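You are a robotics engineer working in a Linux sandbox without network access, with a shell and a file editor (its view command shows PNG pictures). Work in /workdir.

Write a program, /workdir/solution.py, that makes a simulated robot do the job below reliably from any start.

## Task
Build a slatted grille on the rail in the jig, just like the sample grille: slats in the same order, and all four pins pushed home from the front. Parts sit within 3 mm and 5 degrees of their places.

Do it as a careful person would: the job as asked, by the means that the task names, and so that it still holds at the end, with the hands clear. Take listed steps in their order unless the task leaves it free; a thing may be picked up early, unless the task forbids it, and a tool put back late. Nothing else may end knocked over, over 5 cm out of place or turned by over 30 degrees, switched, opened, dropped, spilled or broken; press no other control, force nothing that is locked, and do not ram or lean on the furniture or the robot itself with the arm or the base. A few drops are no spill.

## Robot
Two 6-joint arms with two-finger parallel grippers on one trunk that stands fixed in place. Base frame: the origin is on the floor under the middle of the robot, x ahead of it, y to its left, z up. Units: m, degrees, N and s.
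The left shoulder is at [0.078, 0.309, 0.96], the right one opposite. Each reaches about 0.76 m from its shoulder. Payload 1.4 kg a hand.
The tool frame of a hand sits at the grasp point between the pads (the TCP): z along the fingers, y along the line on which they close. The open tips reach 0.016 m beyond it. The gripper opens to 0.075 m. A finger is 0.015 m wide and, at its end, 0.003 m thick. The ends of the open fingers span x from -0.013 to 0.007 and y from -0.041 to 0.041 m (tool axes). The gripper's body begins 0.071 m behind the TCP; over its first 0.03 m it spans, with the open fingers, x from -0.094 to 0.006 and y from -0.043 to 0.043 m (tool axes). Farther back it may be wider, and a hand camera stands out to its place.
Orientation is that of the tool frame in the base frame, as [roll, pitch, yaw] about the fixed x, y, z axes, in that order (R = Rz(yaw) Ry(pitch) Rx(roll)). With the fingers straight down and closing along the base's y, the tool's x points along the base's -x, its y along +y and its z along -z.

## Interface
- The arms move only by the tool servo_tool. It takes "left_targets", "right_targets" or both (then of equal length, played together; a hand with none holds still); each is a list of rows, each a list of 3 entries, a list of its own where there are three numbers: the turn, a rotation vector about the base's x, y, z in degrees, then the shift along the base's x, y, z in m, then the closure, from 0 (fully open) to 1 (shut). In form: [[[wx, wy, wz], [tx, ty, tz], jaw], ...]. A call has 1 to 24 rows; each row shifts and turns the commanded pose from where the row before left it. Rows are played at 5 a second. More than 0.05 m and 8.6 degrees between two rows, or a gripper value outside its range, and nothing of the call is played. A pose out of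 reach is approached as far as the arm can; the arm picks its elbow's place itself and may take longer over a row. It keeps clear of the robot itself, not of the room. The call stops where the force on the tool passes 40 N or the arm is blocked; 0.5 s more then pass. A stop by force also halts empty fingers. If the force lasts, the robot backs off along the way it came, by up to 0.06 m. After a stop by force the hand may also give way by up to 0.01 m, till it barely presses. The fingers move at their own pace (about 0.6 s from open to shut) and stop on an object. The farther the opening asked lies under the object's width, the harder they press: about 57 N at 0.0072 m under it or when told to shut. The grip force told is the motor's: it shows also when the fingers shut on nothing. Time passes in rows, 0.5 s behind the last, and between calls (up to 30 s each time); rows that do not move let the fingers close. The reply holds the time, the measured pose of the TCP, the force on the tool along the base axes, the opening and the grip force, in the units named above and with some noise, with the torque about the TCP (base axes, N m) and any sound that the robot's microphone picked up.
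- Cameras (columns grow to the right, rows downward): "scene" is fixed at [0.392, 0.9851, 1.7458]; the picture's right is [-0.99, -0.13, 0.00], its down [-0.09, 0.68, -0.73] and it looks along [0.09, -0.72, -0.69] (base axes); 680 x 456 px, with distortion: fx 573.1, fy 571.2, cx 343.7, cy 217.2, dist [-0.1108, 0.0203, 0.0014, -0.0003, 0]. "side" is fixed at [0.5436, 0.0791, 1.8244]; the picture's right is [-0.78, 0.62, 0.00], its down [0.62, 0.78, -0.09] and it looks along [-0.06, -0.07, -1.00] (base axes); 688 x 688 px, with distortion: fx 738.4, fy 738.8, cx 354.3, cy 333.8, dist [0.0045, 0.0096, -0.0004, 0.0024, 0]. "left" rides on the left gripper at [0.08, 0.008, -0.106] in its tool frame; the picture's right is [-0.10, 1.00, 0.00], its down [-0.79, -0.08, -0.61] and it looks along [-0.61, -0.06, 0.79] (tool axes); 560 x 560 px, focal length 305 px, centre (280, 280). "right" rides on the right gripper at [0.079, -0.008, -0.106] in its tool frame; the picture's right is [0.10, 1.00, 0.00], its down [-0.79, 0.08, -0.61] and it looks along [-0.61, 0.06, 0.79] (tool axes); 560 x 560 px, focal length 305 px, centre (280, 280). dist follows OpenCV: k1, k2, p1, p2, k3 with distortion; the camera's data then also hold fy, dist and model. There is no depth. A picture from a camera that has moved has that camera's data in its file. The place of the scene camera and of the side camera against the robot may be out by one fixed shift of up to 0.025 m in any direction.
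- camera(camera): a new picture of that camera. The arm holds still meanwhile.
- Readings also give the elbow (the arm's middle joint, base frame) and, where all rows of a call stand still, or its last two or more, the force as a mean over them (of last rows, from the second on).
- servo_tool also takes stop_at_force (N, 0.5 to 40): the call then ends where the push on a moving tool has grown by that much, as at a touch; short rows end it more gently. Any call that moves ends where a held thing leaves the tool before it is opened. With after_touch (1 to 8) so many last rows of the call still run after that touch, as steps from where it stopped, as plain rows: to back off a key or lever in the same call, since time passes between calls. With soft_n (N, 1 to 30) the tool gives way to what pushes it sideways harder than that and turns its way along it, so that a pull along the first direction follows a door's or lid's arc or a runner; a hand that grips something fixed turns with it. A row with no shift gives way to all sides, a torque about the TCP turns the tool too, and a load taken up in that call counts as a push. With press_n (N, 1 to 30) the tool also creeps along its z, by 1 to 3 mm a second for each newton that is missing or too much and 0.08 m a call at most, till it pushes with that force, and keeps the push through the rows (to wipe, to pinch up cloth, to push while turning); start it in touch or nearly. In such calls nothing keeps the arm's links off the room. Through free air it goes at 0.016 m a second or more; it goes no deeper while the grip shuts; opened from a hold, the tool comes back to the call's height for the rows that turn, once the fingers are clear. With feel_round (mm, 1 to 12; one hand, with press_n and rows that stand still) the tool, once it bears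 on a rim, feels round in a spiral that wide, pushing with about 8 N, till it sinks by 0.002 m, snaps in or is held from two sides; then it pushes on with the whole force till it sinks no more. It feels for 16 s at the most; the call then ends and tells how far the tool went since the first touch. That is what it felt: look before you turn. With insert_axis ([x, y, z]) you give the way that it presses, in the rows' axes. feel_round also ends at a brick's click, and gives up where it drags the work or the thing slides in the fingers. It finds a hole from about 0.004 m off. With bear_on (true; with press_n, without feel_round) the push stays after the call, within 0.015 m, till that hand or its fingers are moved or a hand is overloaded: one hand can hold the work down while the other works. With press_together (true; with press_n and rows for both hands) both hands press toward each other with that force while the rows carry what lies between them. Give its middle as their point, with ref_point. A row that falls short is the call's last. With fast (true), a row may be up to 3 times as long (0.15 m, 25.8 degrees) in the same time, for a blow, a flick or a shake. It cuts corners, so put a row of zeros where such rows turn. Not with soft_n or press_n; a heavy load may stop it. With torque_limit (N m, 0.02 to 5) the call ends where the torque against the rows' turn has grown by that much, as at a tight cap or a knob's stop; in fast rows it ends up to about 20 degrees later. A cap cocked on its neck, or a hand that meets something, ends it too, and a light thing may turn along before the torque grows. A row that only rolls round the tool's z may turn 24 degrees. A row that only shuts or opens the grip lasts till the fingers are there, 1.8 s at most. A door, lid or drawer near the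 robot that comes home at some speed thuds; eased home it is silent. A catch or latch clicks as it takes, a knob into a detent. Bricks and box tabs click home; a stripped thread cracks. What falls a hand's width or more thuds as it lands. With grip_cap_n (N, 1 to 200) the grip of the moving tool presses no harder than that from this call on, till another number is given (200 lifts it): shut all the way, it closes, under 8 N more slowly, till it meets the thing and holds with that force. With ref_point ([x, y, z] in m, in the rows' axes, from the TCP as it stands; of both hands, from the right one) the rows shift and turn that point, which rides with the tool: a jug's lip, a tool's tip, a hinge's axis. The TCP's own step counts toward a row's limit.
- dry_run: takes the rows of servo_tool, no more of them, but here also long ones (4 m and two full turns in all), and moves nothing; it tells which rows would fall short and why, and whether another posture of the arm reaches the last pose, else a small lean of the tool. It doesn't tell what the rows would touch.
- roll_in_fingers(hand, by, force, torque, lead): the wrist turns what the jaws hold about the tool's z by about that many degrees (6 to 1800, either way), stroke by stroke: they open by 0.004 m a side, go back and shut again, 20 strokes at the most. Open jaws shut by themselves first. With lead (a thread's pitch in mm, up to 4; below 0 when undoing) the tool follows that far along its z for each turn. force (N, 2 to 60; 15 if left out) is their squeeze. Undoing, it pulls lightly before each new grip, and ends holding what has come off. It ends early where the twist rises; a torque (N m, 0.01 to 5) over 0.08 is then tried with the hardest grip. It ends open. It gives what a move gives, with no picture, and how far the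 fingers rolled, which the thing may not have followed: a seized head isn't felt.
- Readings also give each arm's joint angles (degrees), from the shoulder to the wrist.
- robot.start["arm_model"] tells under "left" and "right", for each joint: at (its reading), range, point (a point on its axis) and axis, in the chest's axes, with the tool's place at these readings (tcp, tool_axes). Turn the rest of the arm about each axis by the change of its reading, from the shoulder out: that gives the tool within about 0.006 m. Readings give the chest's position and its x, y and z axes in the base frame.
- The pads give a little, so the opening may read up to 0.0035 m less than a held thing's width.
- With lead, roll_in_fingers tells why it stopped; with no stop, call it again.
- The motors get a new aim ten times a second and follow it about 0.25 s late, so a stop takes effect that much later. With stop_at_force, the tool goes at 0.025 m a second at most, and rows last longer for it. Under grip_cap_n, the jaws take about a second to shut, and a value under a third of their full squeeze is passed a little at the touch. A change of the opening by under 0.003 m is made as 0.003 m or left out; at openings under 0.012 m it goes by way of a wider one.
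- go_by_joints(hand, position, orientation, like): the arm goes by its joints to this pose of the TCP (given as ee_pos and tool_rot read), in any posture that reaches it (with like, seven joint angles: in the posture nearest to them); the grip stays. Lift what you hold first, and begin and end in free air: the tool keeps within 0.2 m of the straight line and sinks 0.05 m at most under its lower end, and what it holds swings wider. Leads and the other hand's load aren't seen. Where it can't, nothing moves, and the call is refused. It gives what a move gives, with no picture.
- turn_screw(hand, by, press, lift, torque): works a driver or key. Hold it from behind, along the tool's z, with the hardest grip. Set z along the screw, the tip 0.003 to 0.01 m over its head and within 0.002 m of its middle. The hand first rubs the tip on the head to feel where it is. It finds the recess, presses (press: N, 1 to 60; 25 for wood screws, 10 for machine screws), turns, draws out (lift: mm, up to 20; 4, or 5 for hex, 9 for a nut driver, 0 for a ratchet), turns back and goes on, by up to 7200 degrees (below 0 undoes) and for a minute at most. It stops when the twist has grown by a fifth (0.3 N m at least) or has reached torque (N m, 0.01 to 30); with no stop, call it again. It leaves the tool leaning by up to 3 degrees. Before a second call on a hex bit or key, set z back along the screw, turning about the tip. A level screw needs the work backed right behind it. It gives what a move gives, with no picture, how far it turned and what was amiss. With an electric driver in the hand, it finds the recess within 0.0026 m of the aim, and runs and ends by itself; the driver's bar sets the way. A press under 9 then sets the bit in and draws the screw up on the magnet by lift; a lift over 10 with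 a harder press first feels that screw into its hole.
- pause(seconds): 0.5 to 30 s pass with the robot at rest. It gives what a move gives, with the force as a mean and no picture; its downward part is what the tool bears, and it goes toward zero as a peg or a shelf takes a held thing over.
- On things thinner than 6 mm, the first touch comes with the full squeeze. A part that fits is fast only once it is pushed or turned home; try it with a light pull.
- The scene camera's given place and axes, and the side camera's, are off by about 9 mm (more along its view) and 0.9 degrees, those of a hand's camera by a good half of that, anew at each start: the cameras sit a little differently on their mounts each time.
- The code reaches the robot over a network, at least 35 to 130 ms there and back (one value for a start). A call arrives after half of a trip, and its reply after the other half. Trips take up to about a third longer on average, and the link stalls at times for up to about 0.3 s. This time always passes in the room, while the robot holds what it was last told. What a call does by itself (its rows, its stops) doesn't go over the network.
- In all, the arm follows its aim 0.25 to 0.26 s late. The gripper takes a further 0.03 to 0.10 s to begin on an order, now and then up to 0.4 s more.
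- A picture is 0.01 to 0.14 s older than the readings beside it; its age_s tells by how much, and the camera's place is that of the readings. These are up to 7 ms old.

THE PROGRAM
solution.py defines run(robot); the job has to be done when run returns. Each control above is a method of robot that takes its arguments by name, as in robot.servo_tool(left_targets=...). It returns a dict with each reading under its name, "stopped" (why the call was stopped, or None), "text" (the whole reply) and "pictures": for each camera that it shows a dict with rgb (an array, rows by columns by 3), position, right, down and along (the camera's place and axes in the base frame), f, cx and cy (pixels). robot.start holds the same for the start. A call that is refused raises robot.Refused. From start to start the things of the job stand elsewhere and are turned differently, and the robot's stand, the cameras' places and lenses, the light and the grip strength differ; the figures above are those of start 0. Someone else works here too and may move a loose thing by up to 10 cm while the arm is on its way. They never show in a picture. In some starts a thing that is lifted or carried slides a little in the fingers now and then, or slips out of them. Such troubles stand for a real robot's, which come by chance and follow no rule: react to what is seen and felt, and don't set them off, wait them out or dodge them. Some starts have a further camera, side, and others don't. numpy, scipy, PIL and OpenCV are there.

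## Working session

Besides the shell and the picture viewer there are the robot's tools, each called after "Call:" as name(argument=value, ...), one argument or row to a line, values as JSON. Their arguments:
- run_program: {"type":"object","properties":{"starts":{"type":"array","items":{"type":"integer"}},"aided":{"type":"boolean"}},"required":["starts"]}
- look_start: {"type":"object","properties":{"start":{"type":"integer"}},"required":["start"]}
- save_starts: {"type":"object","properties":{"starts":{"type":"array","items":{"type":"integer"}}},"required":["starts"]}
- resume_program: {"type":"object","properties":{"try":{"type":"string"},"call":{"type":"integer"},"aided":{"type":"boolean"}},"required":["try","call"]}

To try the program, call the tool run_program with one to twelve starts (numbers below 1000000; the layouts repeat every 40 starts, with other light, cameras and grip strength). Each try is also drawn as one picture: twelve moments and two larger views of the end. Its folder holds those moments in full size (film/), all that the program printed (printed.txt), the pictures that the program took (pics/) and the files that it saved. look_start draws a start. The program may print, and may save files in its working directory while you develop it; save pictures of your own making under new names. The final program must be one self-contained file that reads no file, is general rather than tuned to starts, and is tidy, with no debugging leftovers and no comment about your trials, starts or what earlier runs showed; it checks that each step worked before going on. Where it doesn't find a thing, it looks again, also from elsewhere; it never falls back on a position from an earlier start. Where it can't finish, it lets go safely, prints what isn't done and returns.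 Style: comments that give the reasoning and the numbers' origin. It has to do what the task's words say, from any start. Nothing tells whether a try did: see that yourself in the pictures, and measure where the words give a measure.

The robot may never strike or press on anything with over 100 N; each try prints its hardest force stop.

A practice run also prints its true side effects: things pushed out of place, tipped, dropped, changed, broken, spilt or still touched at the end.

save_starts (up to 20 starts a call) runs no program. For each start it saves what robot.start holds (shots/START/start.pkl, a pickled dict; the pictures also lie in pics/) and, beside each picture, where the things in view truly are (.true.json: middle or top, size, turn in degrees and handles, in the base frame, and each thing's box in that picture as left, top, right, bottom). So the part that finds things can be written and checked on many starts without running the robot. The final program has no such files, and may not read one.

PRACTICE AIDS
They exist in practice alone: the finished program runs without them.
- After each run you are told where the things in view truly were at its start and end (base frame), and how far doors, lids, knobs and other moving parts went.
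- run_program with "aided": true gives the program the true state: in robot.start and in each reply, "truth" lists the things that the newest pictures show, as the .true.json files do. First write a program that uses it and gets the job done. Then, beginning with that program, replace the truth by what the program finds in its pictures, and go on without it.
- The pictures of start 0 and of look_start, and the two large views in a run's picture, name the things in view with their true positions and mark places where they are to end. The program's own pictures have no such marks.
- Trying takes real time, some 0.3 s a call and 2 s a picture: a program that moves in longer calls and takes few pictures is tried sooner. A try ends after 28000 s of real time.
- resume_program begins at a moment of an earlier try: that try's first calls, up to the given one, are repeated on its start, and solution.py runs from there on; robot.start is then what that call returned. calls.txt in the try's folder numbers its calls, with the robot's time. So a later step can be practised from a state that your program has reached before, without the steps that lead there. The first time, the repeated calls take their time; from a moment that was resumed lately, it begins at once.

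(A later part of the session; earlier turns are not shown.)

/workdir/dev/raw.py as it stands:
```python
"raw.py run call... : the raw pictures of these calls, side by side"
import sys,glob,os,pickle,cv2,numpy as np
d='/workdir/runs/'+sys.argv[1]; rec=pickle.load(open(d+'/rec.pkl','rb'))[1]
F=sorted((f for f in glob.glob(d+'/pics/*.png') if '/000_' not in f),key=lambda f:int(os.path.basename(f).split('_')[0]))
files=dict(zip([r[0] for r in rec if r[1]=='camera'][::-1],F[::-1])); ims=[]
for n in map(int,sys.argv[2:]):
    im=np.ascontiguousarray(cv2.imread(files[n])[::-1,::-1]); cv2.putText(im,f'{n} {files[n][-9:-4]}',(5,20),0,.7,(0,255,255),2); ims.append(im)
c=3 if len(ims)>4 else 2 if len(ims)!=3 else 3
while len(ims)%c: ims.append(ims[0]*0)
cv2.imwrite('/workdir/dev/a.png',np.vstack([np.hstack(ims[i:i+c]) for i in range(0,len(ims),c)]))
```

Call:
run_program(
  starts=[322,356,364,367,375,381,383,388,390,399],
)

```text
start 322: the program ran to its end; ended at 1934 s after 928 calls; force stops 0; side effects: none; picture: runs/048_start322/film.png
truly, at the start (base frame, m): grille stile middle [0.251, -0.079, 0.749], turned 10.0 degrees; grille stile middle [0.363, -0.015, 0.749], turned 6.0 degrees; white slat middle [0.255, -0.3, 0.754], turned -90.0 degrees; beech slat middle [0.255, 0.24, 0.758], turned -90.0 degrees; walnut slat middle [0.407, -0.3, 0.754], turned -90.0 degrees; beech slat middle [0.293, 0.24, 0.758], turned -90.0 degrees; white slat middle [0.293, -0.3, 0.754], turned -90.0 degrees; beech slat middle [0.331, 0.24, 0.758], turned -90.0 degrees; white slat middle [0.331, -0.3, 0.754], turned -90.0 degrees; beech slat middle [0.369, 0.24, 0.758], turned -90.0 degrees; walnut slat middle [0.445, -0.3, 0.754], turned -90.0 degrees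; beech slat middle [0.407, 0.24, 0.758], turned -90.0 degrees; white slat middle [0.369, -0.3, 0.754], turned -90.0 degrees; top grille rail middle [0.629, -0.283, 0.756], turned -58.0 degrees; walnut pin middle [0.52, 0.307, 0.757], turned -90.0 degrees; walnut pin middle [0.52, 0.262, 0.757], turned -90.0 degrees
truly, at the end (base frame, m): grille stile middle [0.445, 0.057, 0.909], turned -90.0 degrees; grille stile middle [0.446, -0.117, 0.909], turned 90.0 degrees; white slat middle [0.445, -0.03, 0.826], turned -90.0 degrees; beech slat middle [0.445, -0.03, 0.843], turned -90.0 degrees; walnut slat middle [0.445, -0.03, 0.859], turned 90.0 degrees; beech slat middle [0.445, -0.03, 0.876], turned -90.0 degrees; white slat middle [0.445, -0.03, 0.892], turned -90.0 degrees; beech slat middle [0.445, -0.03, 0.908], turned -90.0 degrees; white slat middle [0.446, -0.03, 0.925], turned -90.0 degrees; beech slat middle [0.446, -0.031, 0.941], turned 90.0 degrees; walnut slat middle [0.446, -0.031, 0.958], turned -90.0 degrees; beech slat middle [0.446, -0.031, 0.974], turned -90.0 degrees; white slat middle [0.446, -0.031, 0.991], turned -90.0 degrees; top grille rail middle [0.446, -0.03, 1.015], turned 90.0 degrees; walnut pin middle [0.441, -0.12, 0.809], turned 90.0 degrees; walnut pin middle [0.441, -0.12, 1.01], turned -79.0 degrees
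The grille is built.

start 356: the program ran to its end; ended at 1923 s after 951 calls; force stops 0; side effects: none; picture: runs/048_start356/film.png
truly, at the start (base frame, m): grille stile middle [0.282, -0.034, 0.749], turned -1.0 degrees; grille stile middle [0.361, 0.019, 0.749], turned -13.0 degrees; white slat middle [0.305, -0.3, 0.754], turned -90.0 degrees; beech slat middle [0.305, 0.24, 0.758], turned -90.0 degrees; walnut slat middle [0.457, -0.3, 0.754], turned -90.0 degrees; beech slat middle [0.343, 0.24, 0.758], turned -90.0 degrees; white slat middle [0.343, -0.3, 0.754], turned -90.0 degrees; beech slat middle [0.381, 0.24, 0.758], turned -90.0 degrees; white slat middle [0.381, -0.3, 0.754], turned -90.0 degrees; beech slat middle [0.419, 0.24, 0.758], turned -90.0 degrees; walnut slat middle [0.495, -0.3, 0.754], turned -90.0 degrees; beech slat middle [0.457, 0.24, 0.758], turned -90.0 degrees; white slat middle [0.419, -0.3, 0.754], turned -90.0 degrees; top grille rail middle [0.617, -0.196, 0.756], turned -77.0 degrees; walnut pin middle [0.57, 0.308, 0.757], turned -90.0 degrees; walnut pin middle [0.57, 0.263, 0.757], turned -90.0 degrees
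truly, at the end (base frame, m): grille stile middle [0.494, 0.058, 0.909], turned -90.0 degrees; grille stile middle [0.496, -0.116, 0.909], turned 90.0 degrees; white slat middle [0.495, -0.03, 0.826], turned -90.0 degrees; beech slat middle [0.495, -0.03, 0.843], turned -90.0 degrees; walnut slat middle [0.495, -0.029, 0.859], turned 90.0 degrees; beech slat middle [0.495, -0.03, 0.876], turned -90.0 degrees; white slat middle [0.495, -0.03, 0.892], turned -90.0 degrees; beech slat middle [0.495, -0.03, 0.908], turned -90.0 degrees; white slat middle [0.495, -0.029, 0.925], turned -90.0 degrees; beech slat middle [0.495, -0.029, 0.941], turned -90.0 degrees; walnut slat middle [0.495, -0.03, 0.958], turned -90.0 degrees; beech slat middle [0.495, -0.03, 0.974], turned -90.0 degrees; white slat middle [0.495, -0.03, 0.991], turned -90.0 degrees; top grille rail middle [0.495, -0.03, 1.015], turned -89.0 degrees; walnut pin middle [0.491, -0.118, 0.809], turned 91.0 degrees; walnut pin middle [0.49, 0.059, 0.809], turned 80.0 degrees
The grille is built.

start 364: the program ran to its end; ended at 1866 s after 905 calls; force stops 0; side effects: none; picture: runs/048_start364/film.png
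truly, at the start (base frame, m): grille stile middle [0.257, -0.018, 0.749], turned -12.0 degrees; grille stile middle [0.353, -0.043, 0.749], turned 16.0 degrees; white slat middle [0.255, -0.25, 0.754], turned -90.0 degrees; beech slat middle [0.255, 0.29, 0.758], turned -90.0 degrees; walnut slat middle [0.407, -0.25, 0.754], turned -90.0 degrees; beech slat middle [0.293, 0.29, 0.758], turned -90.0 degrees; white slat middle [0.293, -0.25, 0.754], turned -90.0 degrees; beech slat middle [0.331, 0.29, 0.758], turned -90.0 degrees; white slat middle [0.331, -0.25, 0.754], turned -90.0 degrees; beech slat middle [0.369, 0.29, 0.758], turned -90.0 degrees; walnut slat middle [0.445, -0.25, 0.754], turned -90.0 degrees; beech slat middle [0.407, 0.29, 0.758], turned -90.0 degrees; white slat middle [0.369, -0.25, 0.754], turned -90.0 degrees; top grille rail middle [0.551, -0.23, 0.756], turned -81.0 degrees; walnut pin middle [0.52, 0.358, 0.757], turned -90.0 degrees; walnut pin middle [0.52, 0.313, 0.757], turned -90.0 degrees
truly, at the end (base frame, m): grille stile middle [0.445, 0.107, 0.909], turned -90.0 degrees; grille stile middle [0.445, -0.067, 0.909], turned 90.0 degrees; white slat middle [0.445, 0.02, 0.826], turned -90.0 degrees; beech slat middle [0.445, 0.019, 0.843], turned -90.0 degrees; walnut slat middle [0.445, 0.019, 0.859], turned 90.0 degrees; beech slat middle [0.445, 0.019, 0.876], turned -90.0 degrees; white slat middle [0.445, 0.019, 0.892], turned -90.0 degrees; beech slat middle [0.445, 0.019, 0.908], turned -90.0 degrees; white slat middle [0.445, 0.019, 0.925], turned -90.0 degrees; beech slat middle [0.445, 0.019, 0.941], turned 90.0 degrees; walnut slat middle [0.445, 0.019, 0.958], turned -90.0 degrees; beech slat middle [0.445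, 0.019, 0.974], turned -90.0 degrees; white slat middle [0.445, 0.019, 0.991], turned 90.0 degrees; top grille rail middle [0.445, 0.02, 1.015], turned 90.0 degrees; walnut pin middle [0.441, -0.069, 1.01], turned 90.0 degrees; walnut pin middle [0.44, 0.108, 1.01], turned 81.0 degrees
The grille is built.

start 367: the program ran to its end; ended at 1899 s after 942 calls; force stops 0; side effects: none; picture: runs/048_start367/film.png
truly, at the start (base frame, m): grille stile middle [0.252, -0.034, 0.749], turned -8.0 degrees; grille stile middle [0.364, -0.017, 0.749], turned -6.0 degrees; white slat middle [0.255, -0.3, 0.754], turned -90.0 degrees; beech slat middle [0.255, 0.24, 0.758], turned -90.0 degrees; walnut slat middle [0.407, -0.3, 0.754], turned -90.0 degrees; beech slat middle [0.293, 0.24, 0.758], turned -90.0 degrees; white slat middle [0.293, -0.3, 0.754], turned -90.0 degrees; beech slat middle [0.331, 0.24, 0.758], turned -90.0 degrees; white slat middle [0.331, -0.3, 0.754], turned -90.0 degrees; beech slat middle [0.369, 0.24, 0.758], turned -90.0 degrees; walnut slat middle [0.445, -0.3, 0.754], turned -90.0 degrees; beech slat middle [0.407, 0.24, 0.758], turned -90.0 degrees; white slat middle [0.369, -0.3, 0.754], turned -90.0 degrees; top grille rail middle [0.6, -0.213, 0.756], turned -94.0 degrees; walnut pin middle [0.52, 0.307, 0.757], turned -90.0 degrees; walnut pin middle [0.52, 0.262, 0.757], turned -90.0 degrees
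truly, at the end (base frame, m): grille stile middle [0.445, 0.057, 0.909], turned -90.0 degrees; grille stile middle [0.445, -0.117, 0.91], turned 90.0 degrees; white slat middle [0.445, -0.029, 0.826], turned -90.0 degrees; beech slat middle [0.445, -0.03, 0.843], turned -90.0 degrees; walnut slat middle [0.445, -0.03, 0.859], turned 90.0 degrees; beech slat middle [0.445, -0.03, 0.876], turned -90.0 degrees; white slat middle [0.445, -0.03, 0.892], turned -90.0 degrees; beech slat middle [0.445, -0.03, 0.908], turned -90.0 degrees; white slat middle [0.445, -0.03, 0.925], turned -90.0 degrees; beech slat middle [0.445, -0.03, 0.941], turned -89.0 degrees; walnut slat middle [0.445, -0.03, 0.958], turned -89.0 degrees; beech slat middle [0.445, -0.03, 0.974], turned -89.0 degrees; white slat middle [0.445, -0.03, 0.991], turned -89.0 degrees; top grille rail middle [0.445, -0.03, 1.015], turned -89.0 degrees; walnut pin middle [0.44, -0.119, 0.809], turned 98.0 degrees; walnut pin middle [0.439, 0.059, 1.01], turned -79.0 degrees
The grille is built.

start 375: the program ran to its end; ended at 2419 s after 1147 calls; force stops 0; side effects: none; picture: runs/048_start375/film.png
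truly, at the start (base frame, m): grille stile middle [0.256, 0.025, 0.749], turned 5.0 degrees; grille stile middle [0.332, -0.015, 0.749], turned -13.0 degrees; white slat middle [0.255, -0.25, 0.754], turned -90.0 degrees; beech slat middle [0.255, 0.29, 0.758], turned -90.0 degrees; walnut slat middle [0.407, -0.25, 0.754], turned -90.0 degrees; beech slat middle [0.293, 0.29, 0.758], turned -90.0 degrees; white slat middle [0.293, -0.25, 0.754], turned -90.0 degrees; beech slat middle [0.331, 0.29, 0.758], turned -90.0 degrees; white slat middle [0.331, -0.25, 0.754], turned -90.0 degrees; beech slat middle [0.369, 0.29, 0.758], turned -90.0 degrees; walnut slat middle [0.445, -0.25, 0.754], turned -90.0 degrees; beech slat middle [0.407, 0.29, 0.758], turned -90.0 degrees; white slat middle [0.369, -0.25, 0.754], turned -90.0 degrees; top grille rail middle [0.622, -0.145, 0.756], turned -107.0 degrees; walnut pin middle [0.52, 0.358, 0.757], turned -90.0 degrees; walnut pin middle [0.52, 0.313, 0.757], turned -90.0 degrees
truly, at the end (base frame, m): grille stile middle [0.445, 0.107, 0.909], turned -90.0 degrees; grille stile middle [0.445, -0.067, 0.909], turned 90.0 degrees; white slat middle [0.445, 0.02, 0.826], turned -90.0 degrees; beech slat middle [0.445, 0.02, 0.843], turned -90.0 degrees; walnut slat middle [0.445, 0.021, 0.859], turned 90.0 degrees; beech slat middle [0.445, 0.02, 0.876], turned -90.0 degrees; white slat middle [0.445, 0.021, 0.892], turned -90.0 degrees; beech slat middle [0.445, 0.02, 0.908], turned -90.0 degrees; white slat middle [0.445, 0.021, 0.925], turned -90.0 degrees; beech slat middle [0.445, 0.02, 0.941], turned 90.0 degrees; walnut slat middle [0.445, 0.02, 0.958], turned 90.0 degrees; beech slat middle [0.445, 0.02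, 0.974], turned -90.0 degrees; white slat middle [0.445, 0.02, 0.991], turned 90.0 degrees; top grille rail middle [0.445, 0.02, 1.015], turned 90.0 degrees; walnut pin middle [0.44, 0.11, 1.01], turned 90.0 degrees; walnut pin middle [0.44, -0.069, 1.01], turned -79.0 degrees
The grille is built.

start 381: the program ran to its end; ended at 2036 s after 978 calls; force stops 0; side effects: none; picture: runs/048_start381/film.png
truly, at the start (base frame, m): grille stile middle [0.255, 0.003, 0.749], turned -5.0 degrees; grille stile middle [0.315, -0.091, 0.749], turned 4.0 degrees; white slat middle [0.255, -0.3, 0.754], turned -90.0 degrees; beech slat middle [0.255, 0.24, 0.758], turned -90.0 degrees; walnut slat middle [0.407, -0.3, 0.754], turned -90.0 degrees; beech slat middle [0.293, 0.24, 0.758], turned -90.0 degrees; white slat middle [0.293, -0.3, 0.754], turned -90.0 degrees; beech slat middle [0.331, 0.24, 0.758], turned -90.0 degrees; white slat middle [0.331, -0.3, 0.754], turned -90.0 degrees; beech slat middle [0.369, 0.24, 0.758], turned -90.0 degrees; walnut slat middle [0.445, -0.3, 0.754], turned -90.0 degrees; beech slat middle [0.407, 0.24, 0.758], turned -90.0 degrees; white slat middle [0.369, -0.3, 0.754], turned -90.0 degrees; top grille rail middle [0.621, -0.291, 0.756], turned -63.0 degrees; walnut pin middle [0.52, 0.307, 0.757], turned -90.0 degrees; walnut pin middle [0.52, 0.262, 0.757], turned -90.0 degrees
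truly, at the end (base frame, m): grille stile middle [0.445, 0.057, 0.909], turned -90.0 degrees; grille stile middle [0.445, -0.117, 0.909], turned 90.0 degrees; white slat middle [0.445, -0.031, 0.826], turned -90.0 degrees; beech slat middle [0.445, -0.031, 0.843], turned -90.0 degrees; walnut slat middle [0.445, -0.03, 0.859], turned 90.0 degrees; beech slat middle [0.445, -0.031, 0.876], turned -90.0 degrees; white slat middle [0.445, -0.031, 0.892], turned -90.0 degrees; beech slat middle [0.445, -0.031, 0.908], turned -90.0 degrees; white slat middle [0.445, -0.031, 0.925], turned 90.0 degrees; beech slat middle [0.446, -0.031, 0.941], turned -90.0 degrees; walnut slat middle [0.446, -0.031, 0.958], turned -90.0 degrees; beech slat middle [0.446, -0.031, 0.974], turned -90.0 degrees; white slat middle [0.446, -0.031, 0.991], turned -90.0 degrees; top grille rail middle [0.445, -0.031, 1.015], turned 90.0 degrees; walnut pin middle [0.441, -0.12, 0.809], turned 90.0 degrees; walnut pin middle [0.36, 0.029, 0.745], turned 61.0 degrees
Not finished: no way to pick up the pin. Not built in: pin.

start 383: the program ran to its end; ended at 1948 s after 949 calls; force stops 0; side effects: none; picture: runs/048_start383/film.png
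truly, at the start (base frame, m): grille stile middle [0.253, 0.03, 0.749], turned 5.0 degrees; grille stile middle [0.357, 0.001, 0.749], turned -7.0 degrees; white slat middle [0.255, -0.25, 0.754], turned -90.0 degrees; beech slat middle [0.255, 0.29, 0.758], turned -90.0 degrees; walnut slat middle [0.407, -0.25, 0.754], turned -90.0 degrees; beech slat middle [0.293, 0.29, 0.758], turned -90.0 degrees; white slat middle [0.293, -0.25, 0.754], turned -90.0 degrees; beech slat middle [0.331, 0.29, 0.758], turned -90.0 degrees; white slat middle [0.331, -0.25, 0.754], turned -90.0 degrees; beech slat middle [0.369, 0.29, 0.758], turned -90.0 degrees; walnut slat middle [0.445, -0.25, 0.754], turned -90.0 degrees; beech slat middle [0.407, 0.29, 0.758], turned -90.0 degrees; white slat middle [0.369, -0.25, 0.754], turned -90.0 degrees; top grille rail middle [0.542, -0.244, 0.756], turned 95.0 degrees; walnut pin middle [0.52, 0.357, 0.757], turned -90.0 degrees; walnut pin middle [0.52, 0.312, 0.757], turned -90.0 degrees
truly, at the end (base frame, m): grille stile middle [0.445, 0.107, 0.909], turned -90.0 degrees; grille stile middle [0.445, -0.067, 0.909], turned 90.0 degrees; white slat middle [0.445, 0.02, 0.826], turned -90.0 degrees; beech slat middle [0.445, 0.02, 0.843], turned -90.0 degrees; walnut slat middle [0.445, 0.02, 0.859], turned 90.0 degrees; beech slat middle [0.445, 0.019, 0.876], turned -90.0 degrees; white slat middle [0.445, 0.02, 0.892], turned -90.0 degrees; beech slat middle [0.445, 0.019, 0.908], turned 90.0 degrees; white slat middle [0.445, 0.019, 0.925], turned -90.0 degrees; beech slat middle [0.445, 0.019, 0.941], turned 90.0 degrees; walnut slat middle [0.445, 0.019, 0.958], turned -90.0 degrees; beech slat middle [0.445, 0.019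, 0.974], turned -90.0 degrees; white slat middle [0.445, 0.019, 0.991], turned -90.0 degrees; top grille rail middle [0.445, 0.02, 1.015], turned -90.0 degrees; walnut pin middle [0.441, -0.069, 0.809], turned 90.0 degrees; walnut pin middle [0.44, 0.109, 0.809], turned 82.0 degrees
The grille is built.

start 388: the program ran to its end; ended at 2307 s after 1103 calls; force stops 0; side effects: none; picture: runs/048_start388/film.png
truly, at the start (base frame, m): grille stile middle [0.409, 0.054, 0.749], turned 7.0 degrees; grille stile middle [0.519, 0.081, 0.749], turned -2.0 degrees; white slat middle [0.405, -0.2, 0.754], turned -90.0 degrees; beech slat middle [0.376, 0.347, 0.743], turned -90.0 degrees; walnut slat middle [0.557, -0.2, 0.754], turned -90.0 degrees; beech slat middle [0.443, 0.34, 0.758], turned -90.0 degrees; white slat middle [0.443, -0.2, 0.754], turned -90.0 degrees; beech slat middle [0.481, 0.34, 0.758], turned -90.0 degrees; white slat middle [0.481, -0.2, 0.754], turned -90.0 degrees; beech slat middle [0.519, 0.34, 0.758], turned -90.0 degrees; walnut slat middle [0.595, -0.2, 0.754], turned -90.0 degrees; beech slat middle [0.557, 0.34, 0.758], turned -90.0 degrees; white slat middle [0.519, -0.2, 0.754], turned -90.0 degrees; top grille rail middle [0.725, -0.175, 0.756], turned -103.0 degrees; walnut pin middle [0.67, 0.408, 0.757], turned -90.0 degrees; walnut pin middle [0.67, 0.363, 0.757], turned -90.0 degrees
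truly, at the end (base frame, m): grille stile middle [0.594, 0.158, 0.909], turned -90.0 degrees; grille stile middle [0.596, -0.017, 0.909], turned 89.0 degrees; white slat middle [0.595, 0.071, 0.826], turned -90.0 degrees; beech slat middle [0.595, 0.071, 0.843], turned 90.0 degrees; walnut slat middle [0.595, 0.071, 0.859], turned 90.0 degrees; beech slat middle [0.595, 0.071, 0.876], turned 90.0 degrees; white slat middle [0.595, 0.071, 0.892], turned -90.0 degrees; beech slat middle [0.595, 0.071, 0.908], turned -90.0 degrees; white slat middle [0.595, 0.071, 0.925], turned -90.0 degrees; beech slat middle [0.595, 0.071, 0.941], turned -90.0 degrees; walnut slat middle [0.595, 0.071, 0.958], turned -90.0 degrees; beech slat middle [0.595, 0.071, 0.974], turned -90.0 degrees; white slat middle [0.595, 0.071, 0.991], turned -90.0 degrees; top grille rail middle [0.595, 0.071, 1.015], turned -90.0 degrees; walnut pin middle [0.589, 0.16, 1.01], turned 79.0 degrees; walnut pin middle [0.59, -0.019, 1.01], turned 79.0 degrees
The grille is built.

start 390: the program ran to its end; ended at 1748 s after 884 calls; force stops 0; side effects: none; picture: runs/048_start390/film.png
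truly, at the start (base frame, m): grille stile middle [0.312, 0.181, 0.749], turned 2.0 degrees; grille stile middle [0.382, 0.145, 0.749], turned 5.0 degrees; white slat middle [0.305, -0.15, 0.754], turned -90.0 degrees; beech slat middle [0.305, 0.39, 0.758], turned -90.0 degrees; walnut slat middle [0.457, -0.15, 0.754], turned -90.0 degrees; beech slat middle [0.343, 0.39, 0.758], turned -90.0 degrees; white slat middle [0.343, -0.15, 0.754], turned -90.0 degrees; beech slat middle [0.381, 0.39, 0.758], turned -90.0 degrees; white slat middle [0.381, -0.15, 0.754], turned -90.0 degrees; beech slat middle [0.419, 0.39, 0.758], turned -90.0 degrees; walnut slat middle [0.495, -0.15, 0.754], turned -90.0 degrees; beech slat middle [0.457, 0.39, 0.758], turned -90.0 degrees; white slat middle [0.419, -0.15, 0.754], turned -90.0 degrees; top grille rail middle [0.598, -0.033, 0.756], turned -94.0 degrees; walnut pin middle [0.57, 0.458, 0.757], turned -90.0 degrees; walnut pin middle [0.57, 0.413, 0.757], turned -90.0 degrees
truly, at the end (base frame, m): grille stile middle [0.494, 0.207, 0.909], turned -90.0 degrees; grille stile middle [0.496, 0.033, 0.909], turned 90.0 degrees; white slat middle [0.495, 0.119, 0.826], turned -90.0 degrees; beech slat middle [0.494, 0.12, 0.843], turned 90.0 degrees; walnut slat middle [0.495, 0.12, 0.859], turned 91.0 degrees; beech slat middle [0.495, 0.12, 0.876], turned -90.0 degrees; white slat middle [0.495, 0.12, 0.892], turned -90.0 degrees; beech slat middle [0.495, 0.119, 0.908], turned -90.0 degrees; white slat middle [0.495, 0.119, 0.925], turned -90.0 degrees; beech slat middle [0.495, 0.119, 0.941], turned -90.0 degrees; walnut slat middle [0.495, 0.119, 0.958], turned -90.0 degrees; beech slat middle [0.495, 0.119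, 0.974], turned -90.0 degrees; white slat middle [0.495, 0.119, 0.991], turned -90.0 degrees; top grille rail middle [0.495, 0.12, 1.015], turned -90.0 degrees; walnut pin middle [0.489, 0.209, 1.01], turned 80.0 degrees; walnut pin middle [0.491, 0.031, 1.01], turned 80.0 degrees
The grille is built.

start 399: the program ran to its end; ended at 2775 s after 1076 calls; force stops 0; side effects: none; picture: runs/048_start399/film.png
truly, at the start (base frame, m): grille stile middle [0.347, 0.128, 0.749], turned 2.0 degrees; grille stile middle [0.463, 0.096, 0.749], turned 5.0 degrees; white slat middle [0.355, -0.15, 0.754], turned -90.0 degrees; beech slat middle [0.355, 0.39, 0.758], turned -90.0 degrees; walnut slat middle [0.507, -0.15, 0.754], turned -90.0 degrees; beech slat middle [0.393, 0.39, 0.758], turned -90.0 degrees; white slat middle [0.393, -0.15, 0.754], turned -90.0 degrees; beech slat middle [0.431, 0.39, 0.758], turned -90.0 degrees; white slat middle [0.431, -0.15, 0.754], turned -90.0 degrees; beech slat middle [0.469, 0.39, 0.758], turned -90.0 degrees; walnut slat middle [0.545, -0.15, 0.754], turned -90.0 degrees; beech slat middle [0.507, 0.39, 0.758], turned -90.0 degrees; white slat middle [0.469, -0.15, 0.754], turned -90.0 degrees; top grille rail middle [0.655, -0.151, 0.756], turned -116.0 degrees; walnut pin middle [0.62, 0.458, 0.757], turned -90.0 degrees; walnut pin middle [0.62, 0.413, 0.757], turned -90.0 degrees
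truly, at the end (base frame, m): grille stile middle [0.541, 0.125, 0.884], turned -80.0 degrees; grille stile middle [0.55, 0.032, 0.91], turned 90.0 degrees; white slat middle [0.355, -0.15, 0.754], turned -90.0 degrees; beech slat middle [0.355, 0.39, 0.758], turned -90.0 degrees; walnut slat middle [0.507, -0.15, 0.754], turned -90.0 degrees; beech slat middle [0.393, 0.39, 0.758], turned -90.0 degrees; white slat middle [0.393, -0.15, 0.754], turned -90.0 degrees; beech slat middle [0.431, 0.39, 0.758], turned -90.0 degrees; white slat middle [0.431, -0.15, 0.754], turned -90.0 degrees; beech slat middle [0.469, 0.39, 0.758], turned -90.0 degrees; walnut slat middle [0.545, -0.15, 0.754], turned -90.0 degrees; beech slat middle [0.507, 0.39, 0.758], turned -90.0 degrees; white slat middle [0.469, -0.15, 0.754], turned -90.0 degrees; top grille rail middle [0.655, -0.151, 0.756], turned -116.0 degrees; walnut pin middle [0.62, 0.458, 0.757], turned -90.0 degrees; walnut pin middle [0.62, 0.413, 0.757], turned -90.0 degrees
Not finished: the stile is not where it was. Not built in: stile, top rail, beech slat, beech slat, beech slat, beech slat, beech slat, white slat, white slat, white slat, white slat, walnut slat, walnut slat, pin, pin, pin, pin.
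```

```bash
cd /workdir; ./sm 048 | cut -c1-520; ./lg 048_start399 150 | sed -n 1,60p
```

```text
048_start322 st:1 st:1 wh:1,1 be:1,1 wa:1,1 be:1,1 wh:1,1 be:1,1 wh:1,1,P be:1,1 wa:1,1 be:1,1 wh:1,1 to:1,1 pi:1,P pi:2,P pi:2,P pi:2,P pi: pi: pi: pi: | [928] real 2519 cpu 367 MB 454 began 17:39
048_start356 st:1 st:1 wh:1,1 be:1,1 wa:1,1 be:1,1 wh:1,1 be:1,1 wh:1,1 be:1,1 wa:1,2 be:1,1 wh:1,1 to:1,1 pi:1,P pi:1,P pi:2,P pi:3,P pi: pi: pi: pi: | [951] real 2474 cpu 322 MB 341 began 17:40
048_start364 st:1 st:1 wh:1,1 be:1,1 wa:1,1 be:1,1 wh:1,1 be:1,1 wh:1,1 be:1,2 wa:1,1 be:1,2 wh:1,3 to:1,1 pi:1,P pi:1,P pi:2,P pi:2,P pi: pi: pi: pi: | [905] real 2454 cpu 345 MB 253 began 17:39
048_start367 <44 stile LOST take_up>pick>hover_over>lose> st:1 st:1 wh:1,1 be:1,1 wa:1,1 be:1,1 wh:1,1 be:1,1 wh:1,1 be:1,1 wa:1,1 be:1,1 wh:1,2 to:1,1 pi:1,P pi:1,P pi:2,P pi:2,P,P pi: pi:P pi: pi: pi: pi: pi: pi: | [942] real 2483 cpu 324 MB 277 began 17:40
048_start375 <8 pictures of bench contradict each other persist>find_fixtures> st:1 st:1 <176 no good hold on white slat add>set_slat>bring>fetch> wh:1,1 be:1,2 <393 no good hold on walnut slat add>set_slat>bring>fetch> wa:1,1 be:1,1 <538 left hand met something add>set_slat>seek>settle> wh:1,1 be:1,1 wh:1,1 be:1,1 wa:1,1 be:1,1 wh:1,1 <874 top rail LOST take_up>pick>hover_over>lose> to:1,1 pi:1,P pi:3,P pi:2,P pi:2,P pi: pi: pi: pi: | [1147] real 3020 cpu 484 MB 276 began 17:40
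048_start381 <34 right arm was stopped on its way find_parts>search>view>travel> st:1 st:2 wh:2,1 be:1,1 wa:6,1 be:1,1 wh:1,1 be:1,1 wh:1,1 be:1,1 wa:1,1 be:1,1 wh:1,1 to:1,1 pi:1,P pi:1,P pi:5,P pi:2,P pi: pi: <957 pin LOST add>see_home>proud>lose> <966 no way to pick up pin bring>fetch>take_up>draw_near> <967 no way to pick up pin bring>fetch>take_up>draw_near> <968 no way to pick up pin bring>fetch>take_up>draw_near> <969 no way to pick up pin bring>fetch>take_up>draw_near> <970 no way to pick up pin bring>fetch
048_start383 st:7 st:1 wh:1,1 be:1,1 wa:1,1 be:1,1 wh:1,1 be:1,1 wh:1,1 be:1,1 wa:1,1 be:1,1 wh:1,1 to:1,1 pi:1,P pi:1,P pi:2,P pi:2,P pi: pi: pi: pi: | [949] real 2532 cpu 341 MB 273 began 17:40
048_start388 st:1 st:1 wh:1,1 be:1,1 wa:1,1 be:1,1 wh:1,1 be:1,1 wh:1,1 be:1,1 wa:1,1 <594 beech slat didn't go in advance>add>set_slat>seek> be:1,1,1,1 wh:1,1 <684 right hand met something fetch>take_up>draw_near>settle> <691 right hand met something fetch>take_up>draw_near>settle> to:D,D,D,1,1 <853 pin didn't go in advance>add>set_pin>thread> pi:12,1,P pi:1,P pi:2,P pi:2,P,P,P pi: pi: pi: pi: | [1103] real 2967 cpu 354 MB 378 began 17:39
048_start390 st:1 st:1 wh:1,1 be:1,1 wa:1,1 be:1,1 wh:1,1 be:1,2 wh:1,1 be:1,1 wa:1,1 be:1,1 wh:1,1 to:1,1 pi:1,P pi:1,P pi:2,P pi:2,P pi: pi: pi: pi: | [884] real 2316 cpu 289 MB 277 began 17:40
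048_start399 st:1 st:1 <128 stile LOST advance>undisturbed>proud>lose> <262 stile LOST add>see_home>proud>lose> <394 stile LOST add>see_home>proud>lose> <534 stile LOST add>see_home>proud>lose> <666 stile LOST add>see_home>proud>lose> <803 stile LOST add>see_home>proud>lose> <937 stile LOST add>see_home>proud>lose> <1072 stile LOST add>see_home>proud>lose> | [1076] real 2919 cpu 912 MB 747 began 17:40
[18] sample [3, 1, 4, 1, 3, 1, 3, 1, 4, 1, 3] 0.57557595
[20] sample [3, 1, 4, 1, 3, 1, 3, 1, 4, 1, 3] 0.56157297
[53] PICK stile left 2.3 [  6.1 -32.8   0.  -76.9 -55.8  55.8] [ -11.  -63.  122.   23.  -15. -104.]
[59] HELD left 0 0.7
[64]   SURPRISE 0.88 [0.93]
[64]   SURPRISE 0.74 [0.91 0.91 0.91 0.91 0.91]
[69]   AIM [ 0.1 -2.7  6.9] [ 0.1 -2.7  6.9]
[70]   PECK 0 [0. 0. 0.] [0. 0. 0.] [-1.9 -0.9 -7. ]
[73]   SEEN [ 0.2 -0.1 -6.7] [ 0.2 -0.1 -6.7]
[75]   SINK 1 [[0.5, 0.9, -0.2]]
[81]   PROUD stile 0.91 [[0.4, -0.2, -0.0]]
[81] SET stile
[81] PICK stile left 2.0 [-5.1 62.  -0.  69.3 69.3 69.3] [-27. -41.  73.  55.   3.  59.]
[89] PASS 10.0 [0.44 0.09 0.98] [0.9 0.3 0.3] [1.  0.2 0. ] 19 [ -9. -68. 129. -60. -64. -70.] [ 30. -43.  94. -60.  68. -96.]
[102] HELD right 0 0.8
[112]   AIM [-0.3 -0.5  4.9] [-0.3 -0.5  4.9]
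[113]   PECK 0 [0. 0. 0.] [0. 0. 0.] [-1.6 -0.8 -7.1]
[116]   SEEN [ 0.1 -0.2 -7.1] [ 0.1 -0.2 -7.1]
[118]   SINK 1 [[0.3, -0.1, 0.4]]
[123]   SURPRISE 0.64 [0.7  0.63 0.69 0.57 0.61]
[124]   PROUD stile 0.84 [[6.0, -0.2, 0.7]]
[124] SET stile
[124] DOUBT stile 0.32
[126]   SURPRISE 0.45 [0.58 0.58 0.59 0.59 0.58]
[126]   confirm stile 0.01 0.01 [  1.4 -17.2  -0.6  -2.    3.4  -1.6]
[126]   PROUD stile 0.01 [[0.1, 0.2, 1.0]]
[128]   confirm stile 0.16 0.2 [-1.1  4.3 -0.4  2.3  0.1  2.4]
[128]   PROUD stile 0.16 [[0.8, -0.1, 1.0]]
[128] TROUBLE the stile is not where it was advance>undisturbed>proud>lose
[260]   SURPRISE 0.53 [0.61 0.61 0.6  0.61 0.61]
[260]   confirm stile 0.07 0.05 [-0.2  6.9  1.6 -4.3  0.1 -0.2]
[260]   PROUD stile 0.07 [[-0.1, 0.2, 1.0]]
[262]   confirm stile 0.19 0.18 [ 0.5 -2.1  0.9  1.7 -0.3 -0.7]
[262]   PROUD stile 0.19 [[0.0, -0.0, 1.0]]
[262] TROUBLE the stile is not where it was add>see_home>proud>lose
[392]   confirm stile 0.06 0.12 [ 3.8  0.5 -3.5 -4.2 -3.5 -1.2]
[392]   PROUD stile 0.06 [[0.6, -0.2, 1.0]]
[394]   confirm stile 0.16 0.19 [ 0.6  7.7  0.7  2.6 -2.8 -3.1]
[394]   PROUD stile 0.16 [[-0.0, 0.0, 1.0]]
[394] TROUBLE the stile is not where it was add>see_home>proud>lose
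[532]   confirm stile 0.02 0.03 [-3.6 -1.2 -2.2 -0.5 -0.  -0.6]
[532]   PROUD stile 0.02 [[0.5, -0.1, 1.0]]
[534]   confirm stile 0.13 0.2 [-0.1  2.1  0.2 -2.2 -0.3 -0.5]
[534]   PROUD stile 0.13 [[0.0, -0.0, 1.0]]
[534] TROUBLE the stile is not where it was add>see_home>proud>lose
[664]   confirm stile 0.01 0.03 [ 0.5 -5.8  0.9  1.3 -0.3  7.3]
[664]   PROUD stile 0.01 [[0.1, 0.0, 1.0]]
[666]   confirm stile 0.2 0.22 [ 2.5  3.4 -0.3  2.2 -0.9 -6. ]
[666]   PROUD stile 0.2 [[0.0, -0.0, 1.0]]
[666] TROUBLE the stile is not where it was add>see_home>proud>lose
[666] DOUBT stile 0.55
[668]   PROUD stile 0.9 [[8.4, -2.6, 0.9]]
[702]   SURPRISE 0.62 [0.69 0.68 0.68 0.7  0.7 ]
[801]   confirm stile 0.04 0.12 [  0.5 -19.6  -2.7   0.2   1.9  -5.4]
[801]   PROUD stile 0.04 [[0.1, -0.0, 1.0]]
[803]   SURPRISE 0.5 [0.49 0.5  0.55 0.5  0.5 ]
[803]   confirm stile 0.17 0.26 [ 0.  -4.   4.8  1.5 -0.9 -0.6]
[803]   PROUD stile 0.17 [[0.0, -0.0, 1.0]]
[803] TROUBLE the stile is not where it was add>see_home>proud>lose
[846]   SURPRISE 0.84 [0.89]
```

```bash
cd /workdir && ./rg 048_start399 100 128 170; ./py dev/raw.py 048_start399 110 112 116 123 124 126
```

```text
[100] mv l 6 t=200 err [ 1.4 -1.8 -1.6] F [0.7, -0.1, -0.6] w 41.3 0.1 
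[102] pic r cam [ 0. -0.4 -0.9 0.1 0. 0. ] ji:0.97 st:0.99 st:1.00 besl:1.00 besl:1.00 besl:0.96 besl:1.00 besl:0.99 pi:1.00 pi:0.94
[102] pic l cam [-1. -2. 0.3 0.3 -0.1 -0.1] ji:0.91 st:0.88 st:0.97 tora:1.00 whsl:0.98 whsl:0.95 wasl:0.93 wasl:0.99
[102] HELD right 0 0.8
[103] mv l 15 t=207 err [ 0.6 -3.7 -4. ] F [0.2, -1.0, -1.4] w 41.3 0.0 
[104] mv r 20 t=212 err [-0.7 -1.6 -1. ] F [0.7, -0.4, 0.5] w 25.5 52.1 
[104] view left cost 8.3
[105] mv l 12 t=215 err [-0.7 3. 2. ] F [-10.8, -0.6, -3.6] w 6.8 0.1 
[107] pic r cam [-2.5 -2.8 -1.6 0.3 -0. -0.4] ji:0.76 st:0.95 st:0.94
[107] pic l cam [-0.4 0.6 -0.5 -0.1 -0. 0. ] ji:0.93 st:0.87 st:0.85 tora:1.00
[108] mv r 11 t=219 err [-2.8 0.7 -5.2] F [-1.3, -3.7, 1.4] w 25.5 52.2 
[108] settle [-3.6 2.3 -4.6]
[109] mv r 9 t=222 err [-2.1 1.5 -5.1] F [-1.6, -0.5, 0.8] w 25.5 51.8 
[109] settle [ 0.1 0. -2.2]
[110] mv r 9 t=224 err [-2. 1.2 -5.3] F [0.6, 0.9, -1.9] w 25.5 52.1 
[110] settle [ 0.2 -0.3 -1.1]
[112] pic r cam [ 0.7 -0.2 -1. 0.1 0.1 -0. ] ji:0.92 st:0.94 st:0.93
[112] pic l cam [-0.1 -0. -0.2 0. -0. 0. ] ji:0.94 st:0.88 st:0.88 tora:1.00 wasl:0.80
[112] AIM [-0.3 -0.5 4.9] [-0.3 -0.5 4.9]
[113] mv r 16 t=229 err [ 3.2 6.2 13.7] F [0.2, 0.3, 0.7] w 25.5 52.2 
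[113] PECK 0 [0. 0. 0.] [0. 0. 0.] [-1.6 -0.8 -7.1]
[114] mv r 3 t=230 err [-1.8 2.5 -2. ] F [-0.9, -0.6, -0.6] w 25.5 52.2 
[116] pic r cam [-0.5 -0.6 -0.1 0.1 -0. -0.1] ji:0.88 st:0.87 st:0.92
[116] pic l cam [ 0.1 0.2 -0.1 -0. -0. 0. ] ji:0.94 st:0.88 st:0.86 tora:1.00
[116] SEEN [ 0.1 -0.2 -7.1] [ 0.1 -0.2 -7.1]
[117] mv r 3 t=233 err [-1.5 1.4 -3.2] F [-0.9, 0.1, 0.0] w 25.5 51.9 
[118] mv r 9 t=235 err [-2. 1.3 -3.8] F [-3.7, -3.6, 0.7] w 25.5 52.2 
[118] SINK 1 [[0.3, -0.1, 0.4]]
[119] mv r 1 t=236 err [-1.4 0.7 -3.5] F [-0.5, 1.6, -0.1] w 41.3 0.1 
[120] mv r 2 t=237 err [-1.2 0.5 -4.9] F [0.0, -0.6, -0.9] w 41.3 0.0 
[121] mv r 8 t=240 err [ 0.4 0.8 -4.4] F [2.4, 2.6, -1.0] w 41.3 0.1 
[122] mv r 1 t=241 err [ 0.7 0.2 -3.7] F [2.0, -0.5, -0.7] w 0.0 26.2 
[123] SURPRISE 0.64 [0.7 0.63 0.69 0.57 0.61]
[123] pic l cam [-0.7 -0.4 -0.5 -0. 0. 0.1] ji:0.74 st:0.81 st:0.20 tora:0.95 wasl:0.87
[124] pic r cam [-1.8 -1.5 0.4 0.1 -0.1 -0.2] ji:0.88 st:0.93 st:0.10 tora:0.99
[124] PROUD stile 0.84 [[6.0, -0.2, 0.7]]
[124] SET stile
[124] CHECKPOINT part
[124] DOUBT stile 0.32
[124] view left cost 0.6
[125] mv l 8 t=247 err [ 0.5 -2.3 -3. ] F [4.0, 0.6, 0.8] w 6.8 0.0 
[126] SURPRISE 0.45 [0.58 0.58 0.59 0.59 0.58]
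[126] pic l cam [-0.5 -2.4 -0.5 0.3 -0.4 -0. ] st:0.89 st:0.01
[126] confirm stile 0.01 0.01 [ 1.4 -17.2 -0.6 -2. 3.4 -1.6]
[126] PROUD stile 0.01 [[0.1, 0.2, 1.0]]
[126] view left cost 1.2
[127] mv l 10 t=251 err [ 0. 0.7 -2.7] F [-3.6, 1.5, -3.1] w 6.8 0.1 
[128] pic l cam [-0.2 -0.1 0.3 0. 0. -0.1] ji:0.94 st:0.95 st:0.16 pi:1.00 pi:1.00 pi:1.00 pi:0.98
[128] confirm stile 0.16 0.2 [-1.1 4.3 -0.4 2.3 0.1 2.4]
[128] PROUD stile 0.16 [[0.8, -0.1, 1.0]]
[128] TROUBLE the stile is not where it was advance>undisturbed>proud>lose
[128] CHECKPOINT trouble
[128] view left cost 1.4Traceback (most recent call last):
  File "/workdir/dev/raw.py", line 7, in <module>
    im=np.ascontiguousarray(cv2.imread(files[n])[::-1,::-1]); cv2.putText(im,f'{n} {files[n][-9:-4]}',(5,20),0,.7,(0,255,255),2); ims.append(im)
                                       ~~~~~^^^
KeyError: 110
```

View /workdir/dev/a.png

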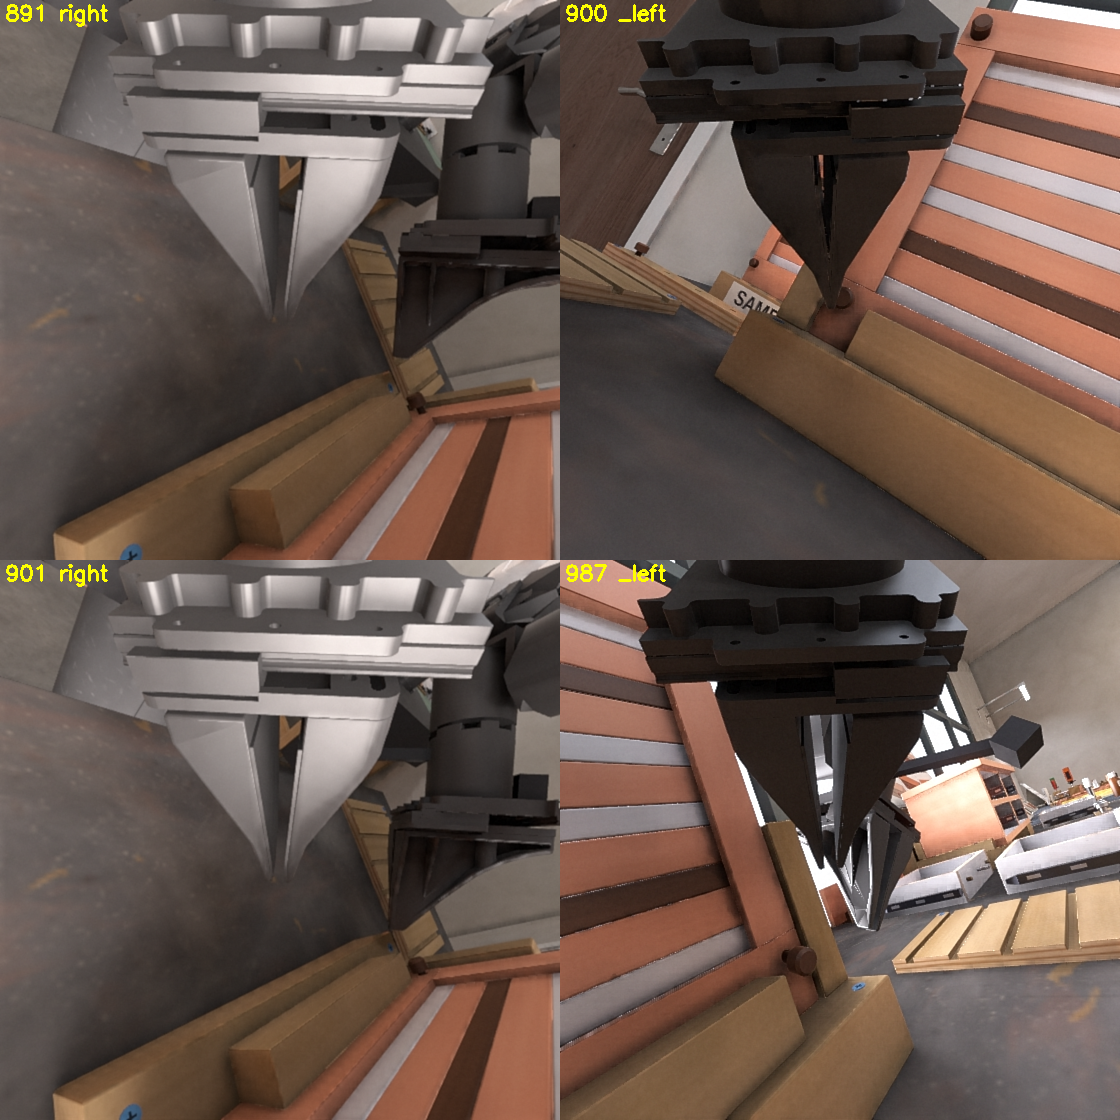

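```bash
cd /workdir && ./py dev/raw.py 048_start399 115 116 123 124; cat exp/pop2.py; ls runs | grep -E "^04[0-2]"
```

```text
class Pop(Job):
    def state(self, tag):
        t = self.robot.truth
        st = [k for k in t if 'stile' in k['name']]; sl = [k for k in t if 'slat' in k['name'] and k['centre'][2] > 0.8]
        log('ST', tag, [(k['centre'], k['yaw'], k.get('tilt')) for k in st + sl])
        if any(abs(k['centre'][2] - 0.909) > 0.012 or 12 < (k.get('tilt') or 0) < 168 for k in st):
            print('POP', tag); raise Over
    def jiggle(self, arm, base, tag, count, force):
        lean = np.outer(np.ones(24), arm.leaning(base[:3, 3], -force * Z))
        for i in range(count):
            a = 0.5 * np.arange(24) + i
            self.slide(arm, [moved(base, (1.5 * np.cos(k), 1.5 * np.sin(k), 0)) for k in a], 0.3, lean * (0.5 + 0.5 * np.cos(a))[:, None]); self.state(f'{tag} {i}')
        self.slide(arm, [base] * 3)
    def set_slat(self, part):
        for a in self.arms: self.park(a)
        arm = self.arms[0]; R = np.array([[0.309, 0, 0.951], [-0.951, 0, 0.309], [0, -1, 0]])
        tool = self.jig.place() @ pose((-0.008, -0.017, 0.0835), R); arm.opening = 0
        self.travel(arm, arm.solve(moved(tool, (-30, 0, 20)))); self.look(arm); self.settle(arm, moved(tool, 8 * Z)); self.glide(arm, tool, 2 * MM)
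        self.robot.camera(camera='scene')
        self.jiggle(arm, tool, 'H', 35, 2)
        self.glide(arm, moved(tool, (-30, 0, 20)))
        Job.set_slat(self, part)
    def leave(self, part, spare):
        if part.kind is STILE: return Job.leave(self, part, spare)
        arm = part.parent; base = arm.aim(); self.robot.camera(camera='scene'); self.state('first')
        self.jiggle(arm, moved(base, 8 * Z), 'L', 35, 0)
        self.jiggle(arm, base, 'K', 35, 1.5)
        arm.held = None; self.grip(arm, 17 * MM)
        self.jiggle(arm, moved(base, 3 * Z), 'O', 35, 0)
        raise Over
def main(robot):
    try: Pop(robot).build()
    except Over: pass
run = main
040_start245
041_start230
041_start241
041_start245
041_start258
041_start264
041_start272
041_start30
041_start5
042_start1
042_start18
042_start24
042_start241
042_start245
042_start258
042_start264
042_start5
```

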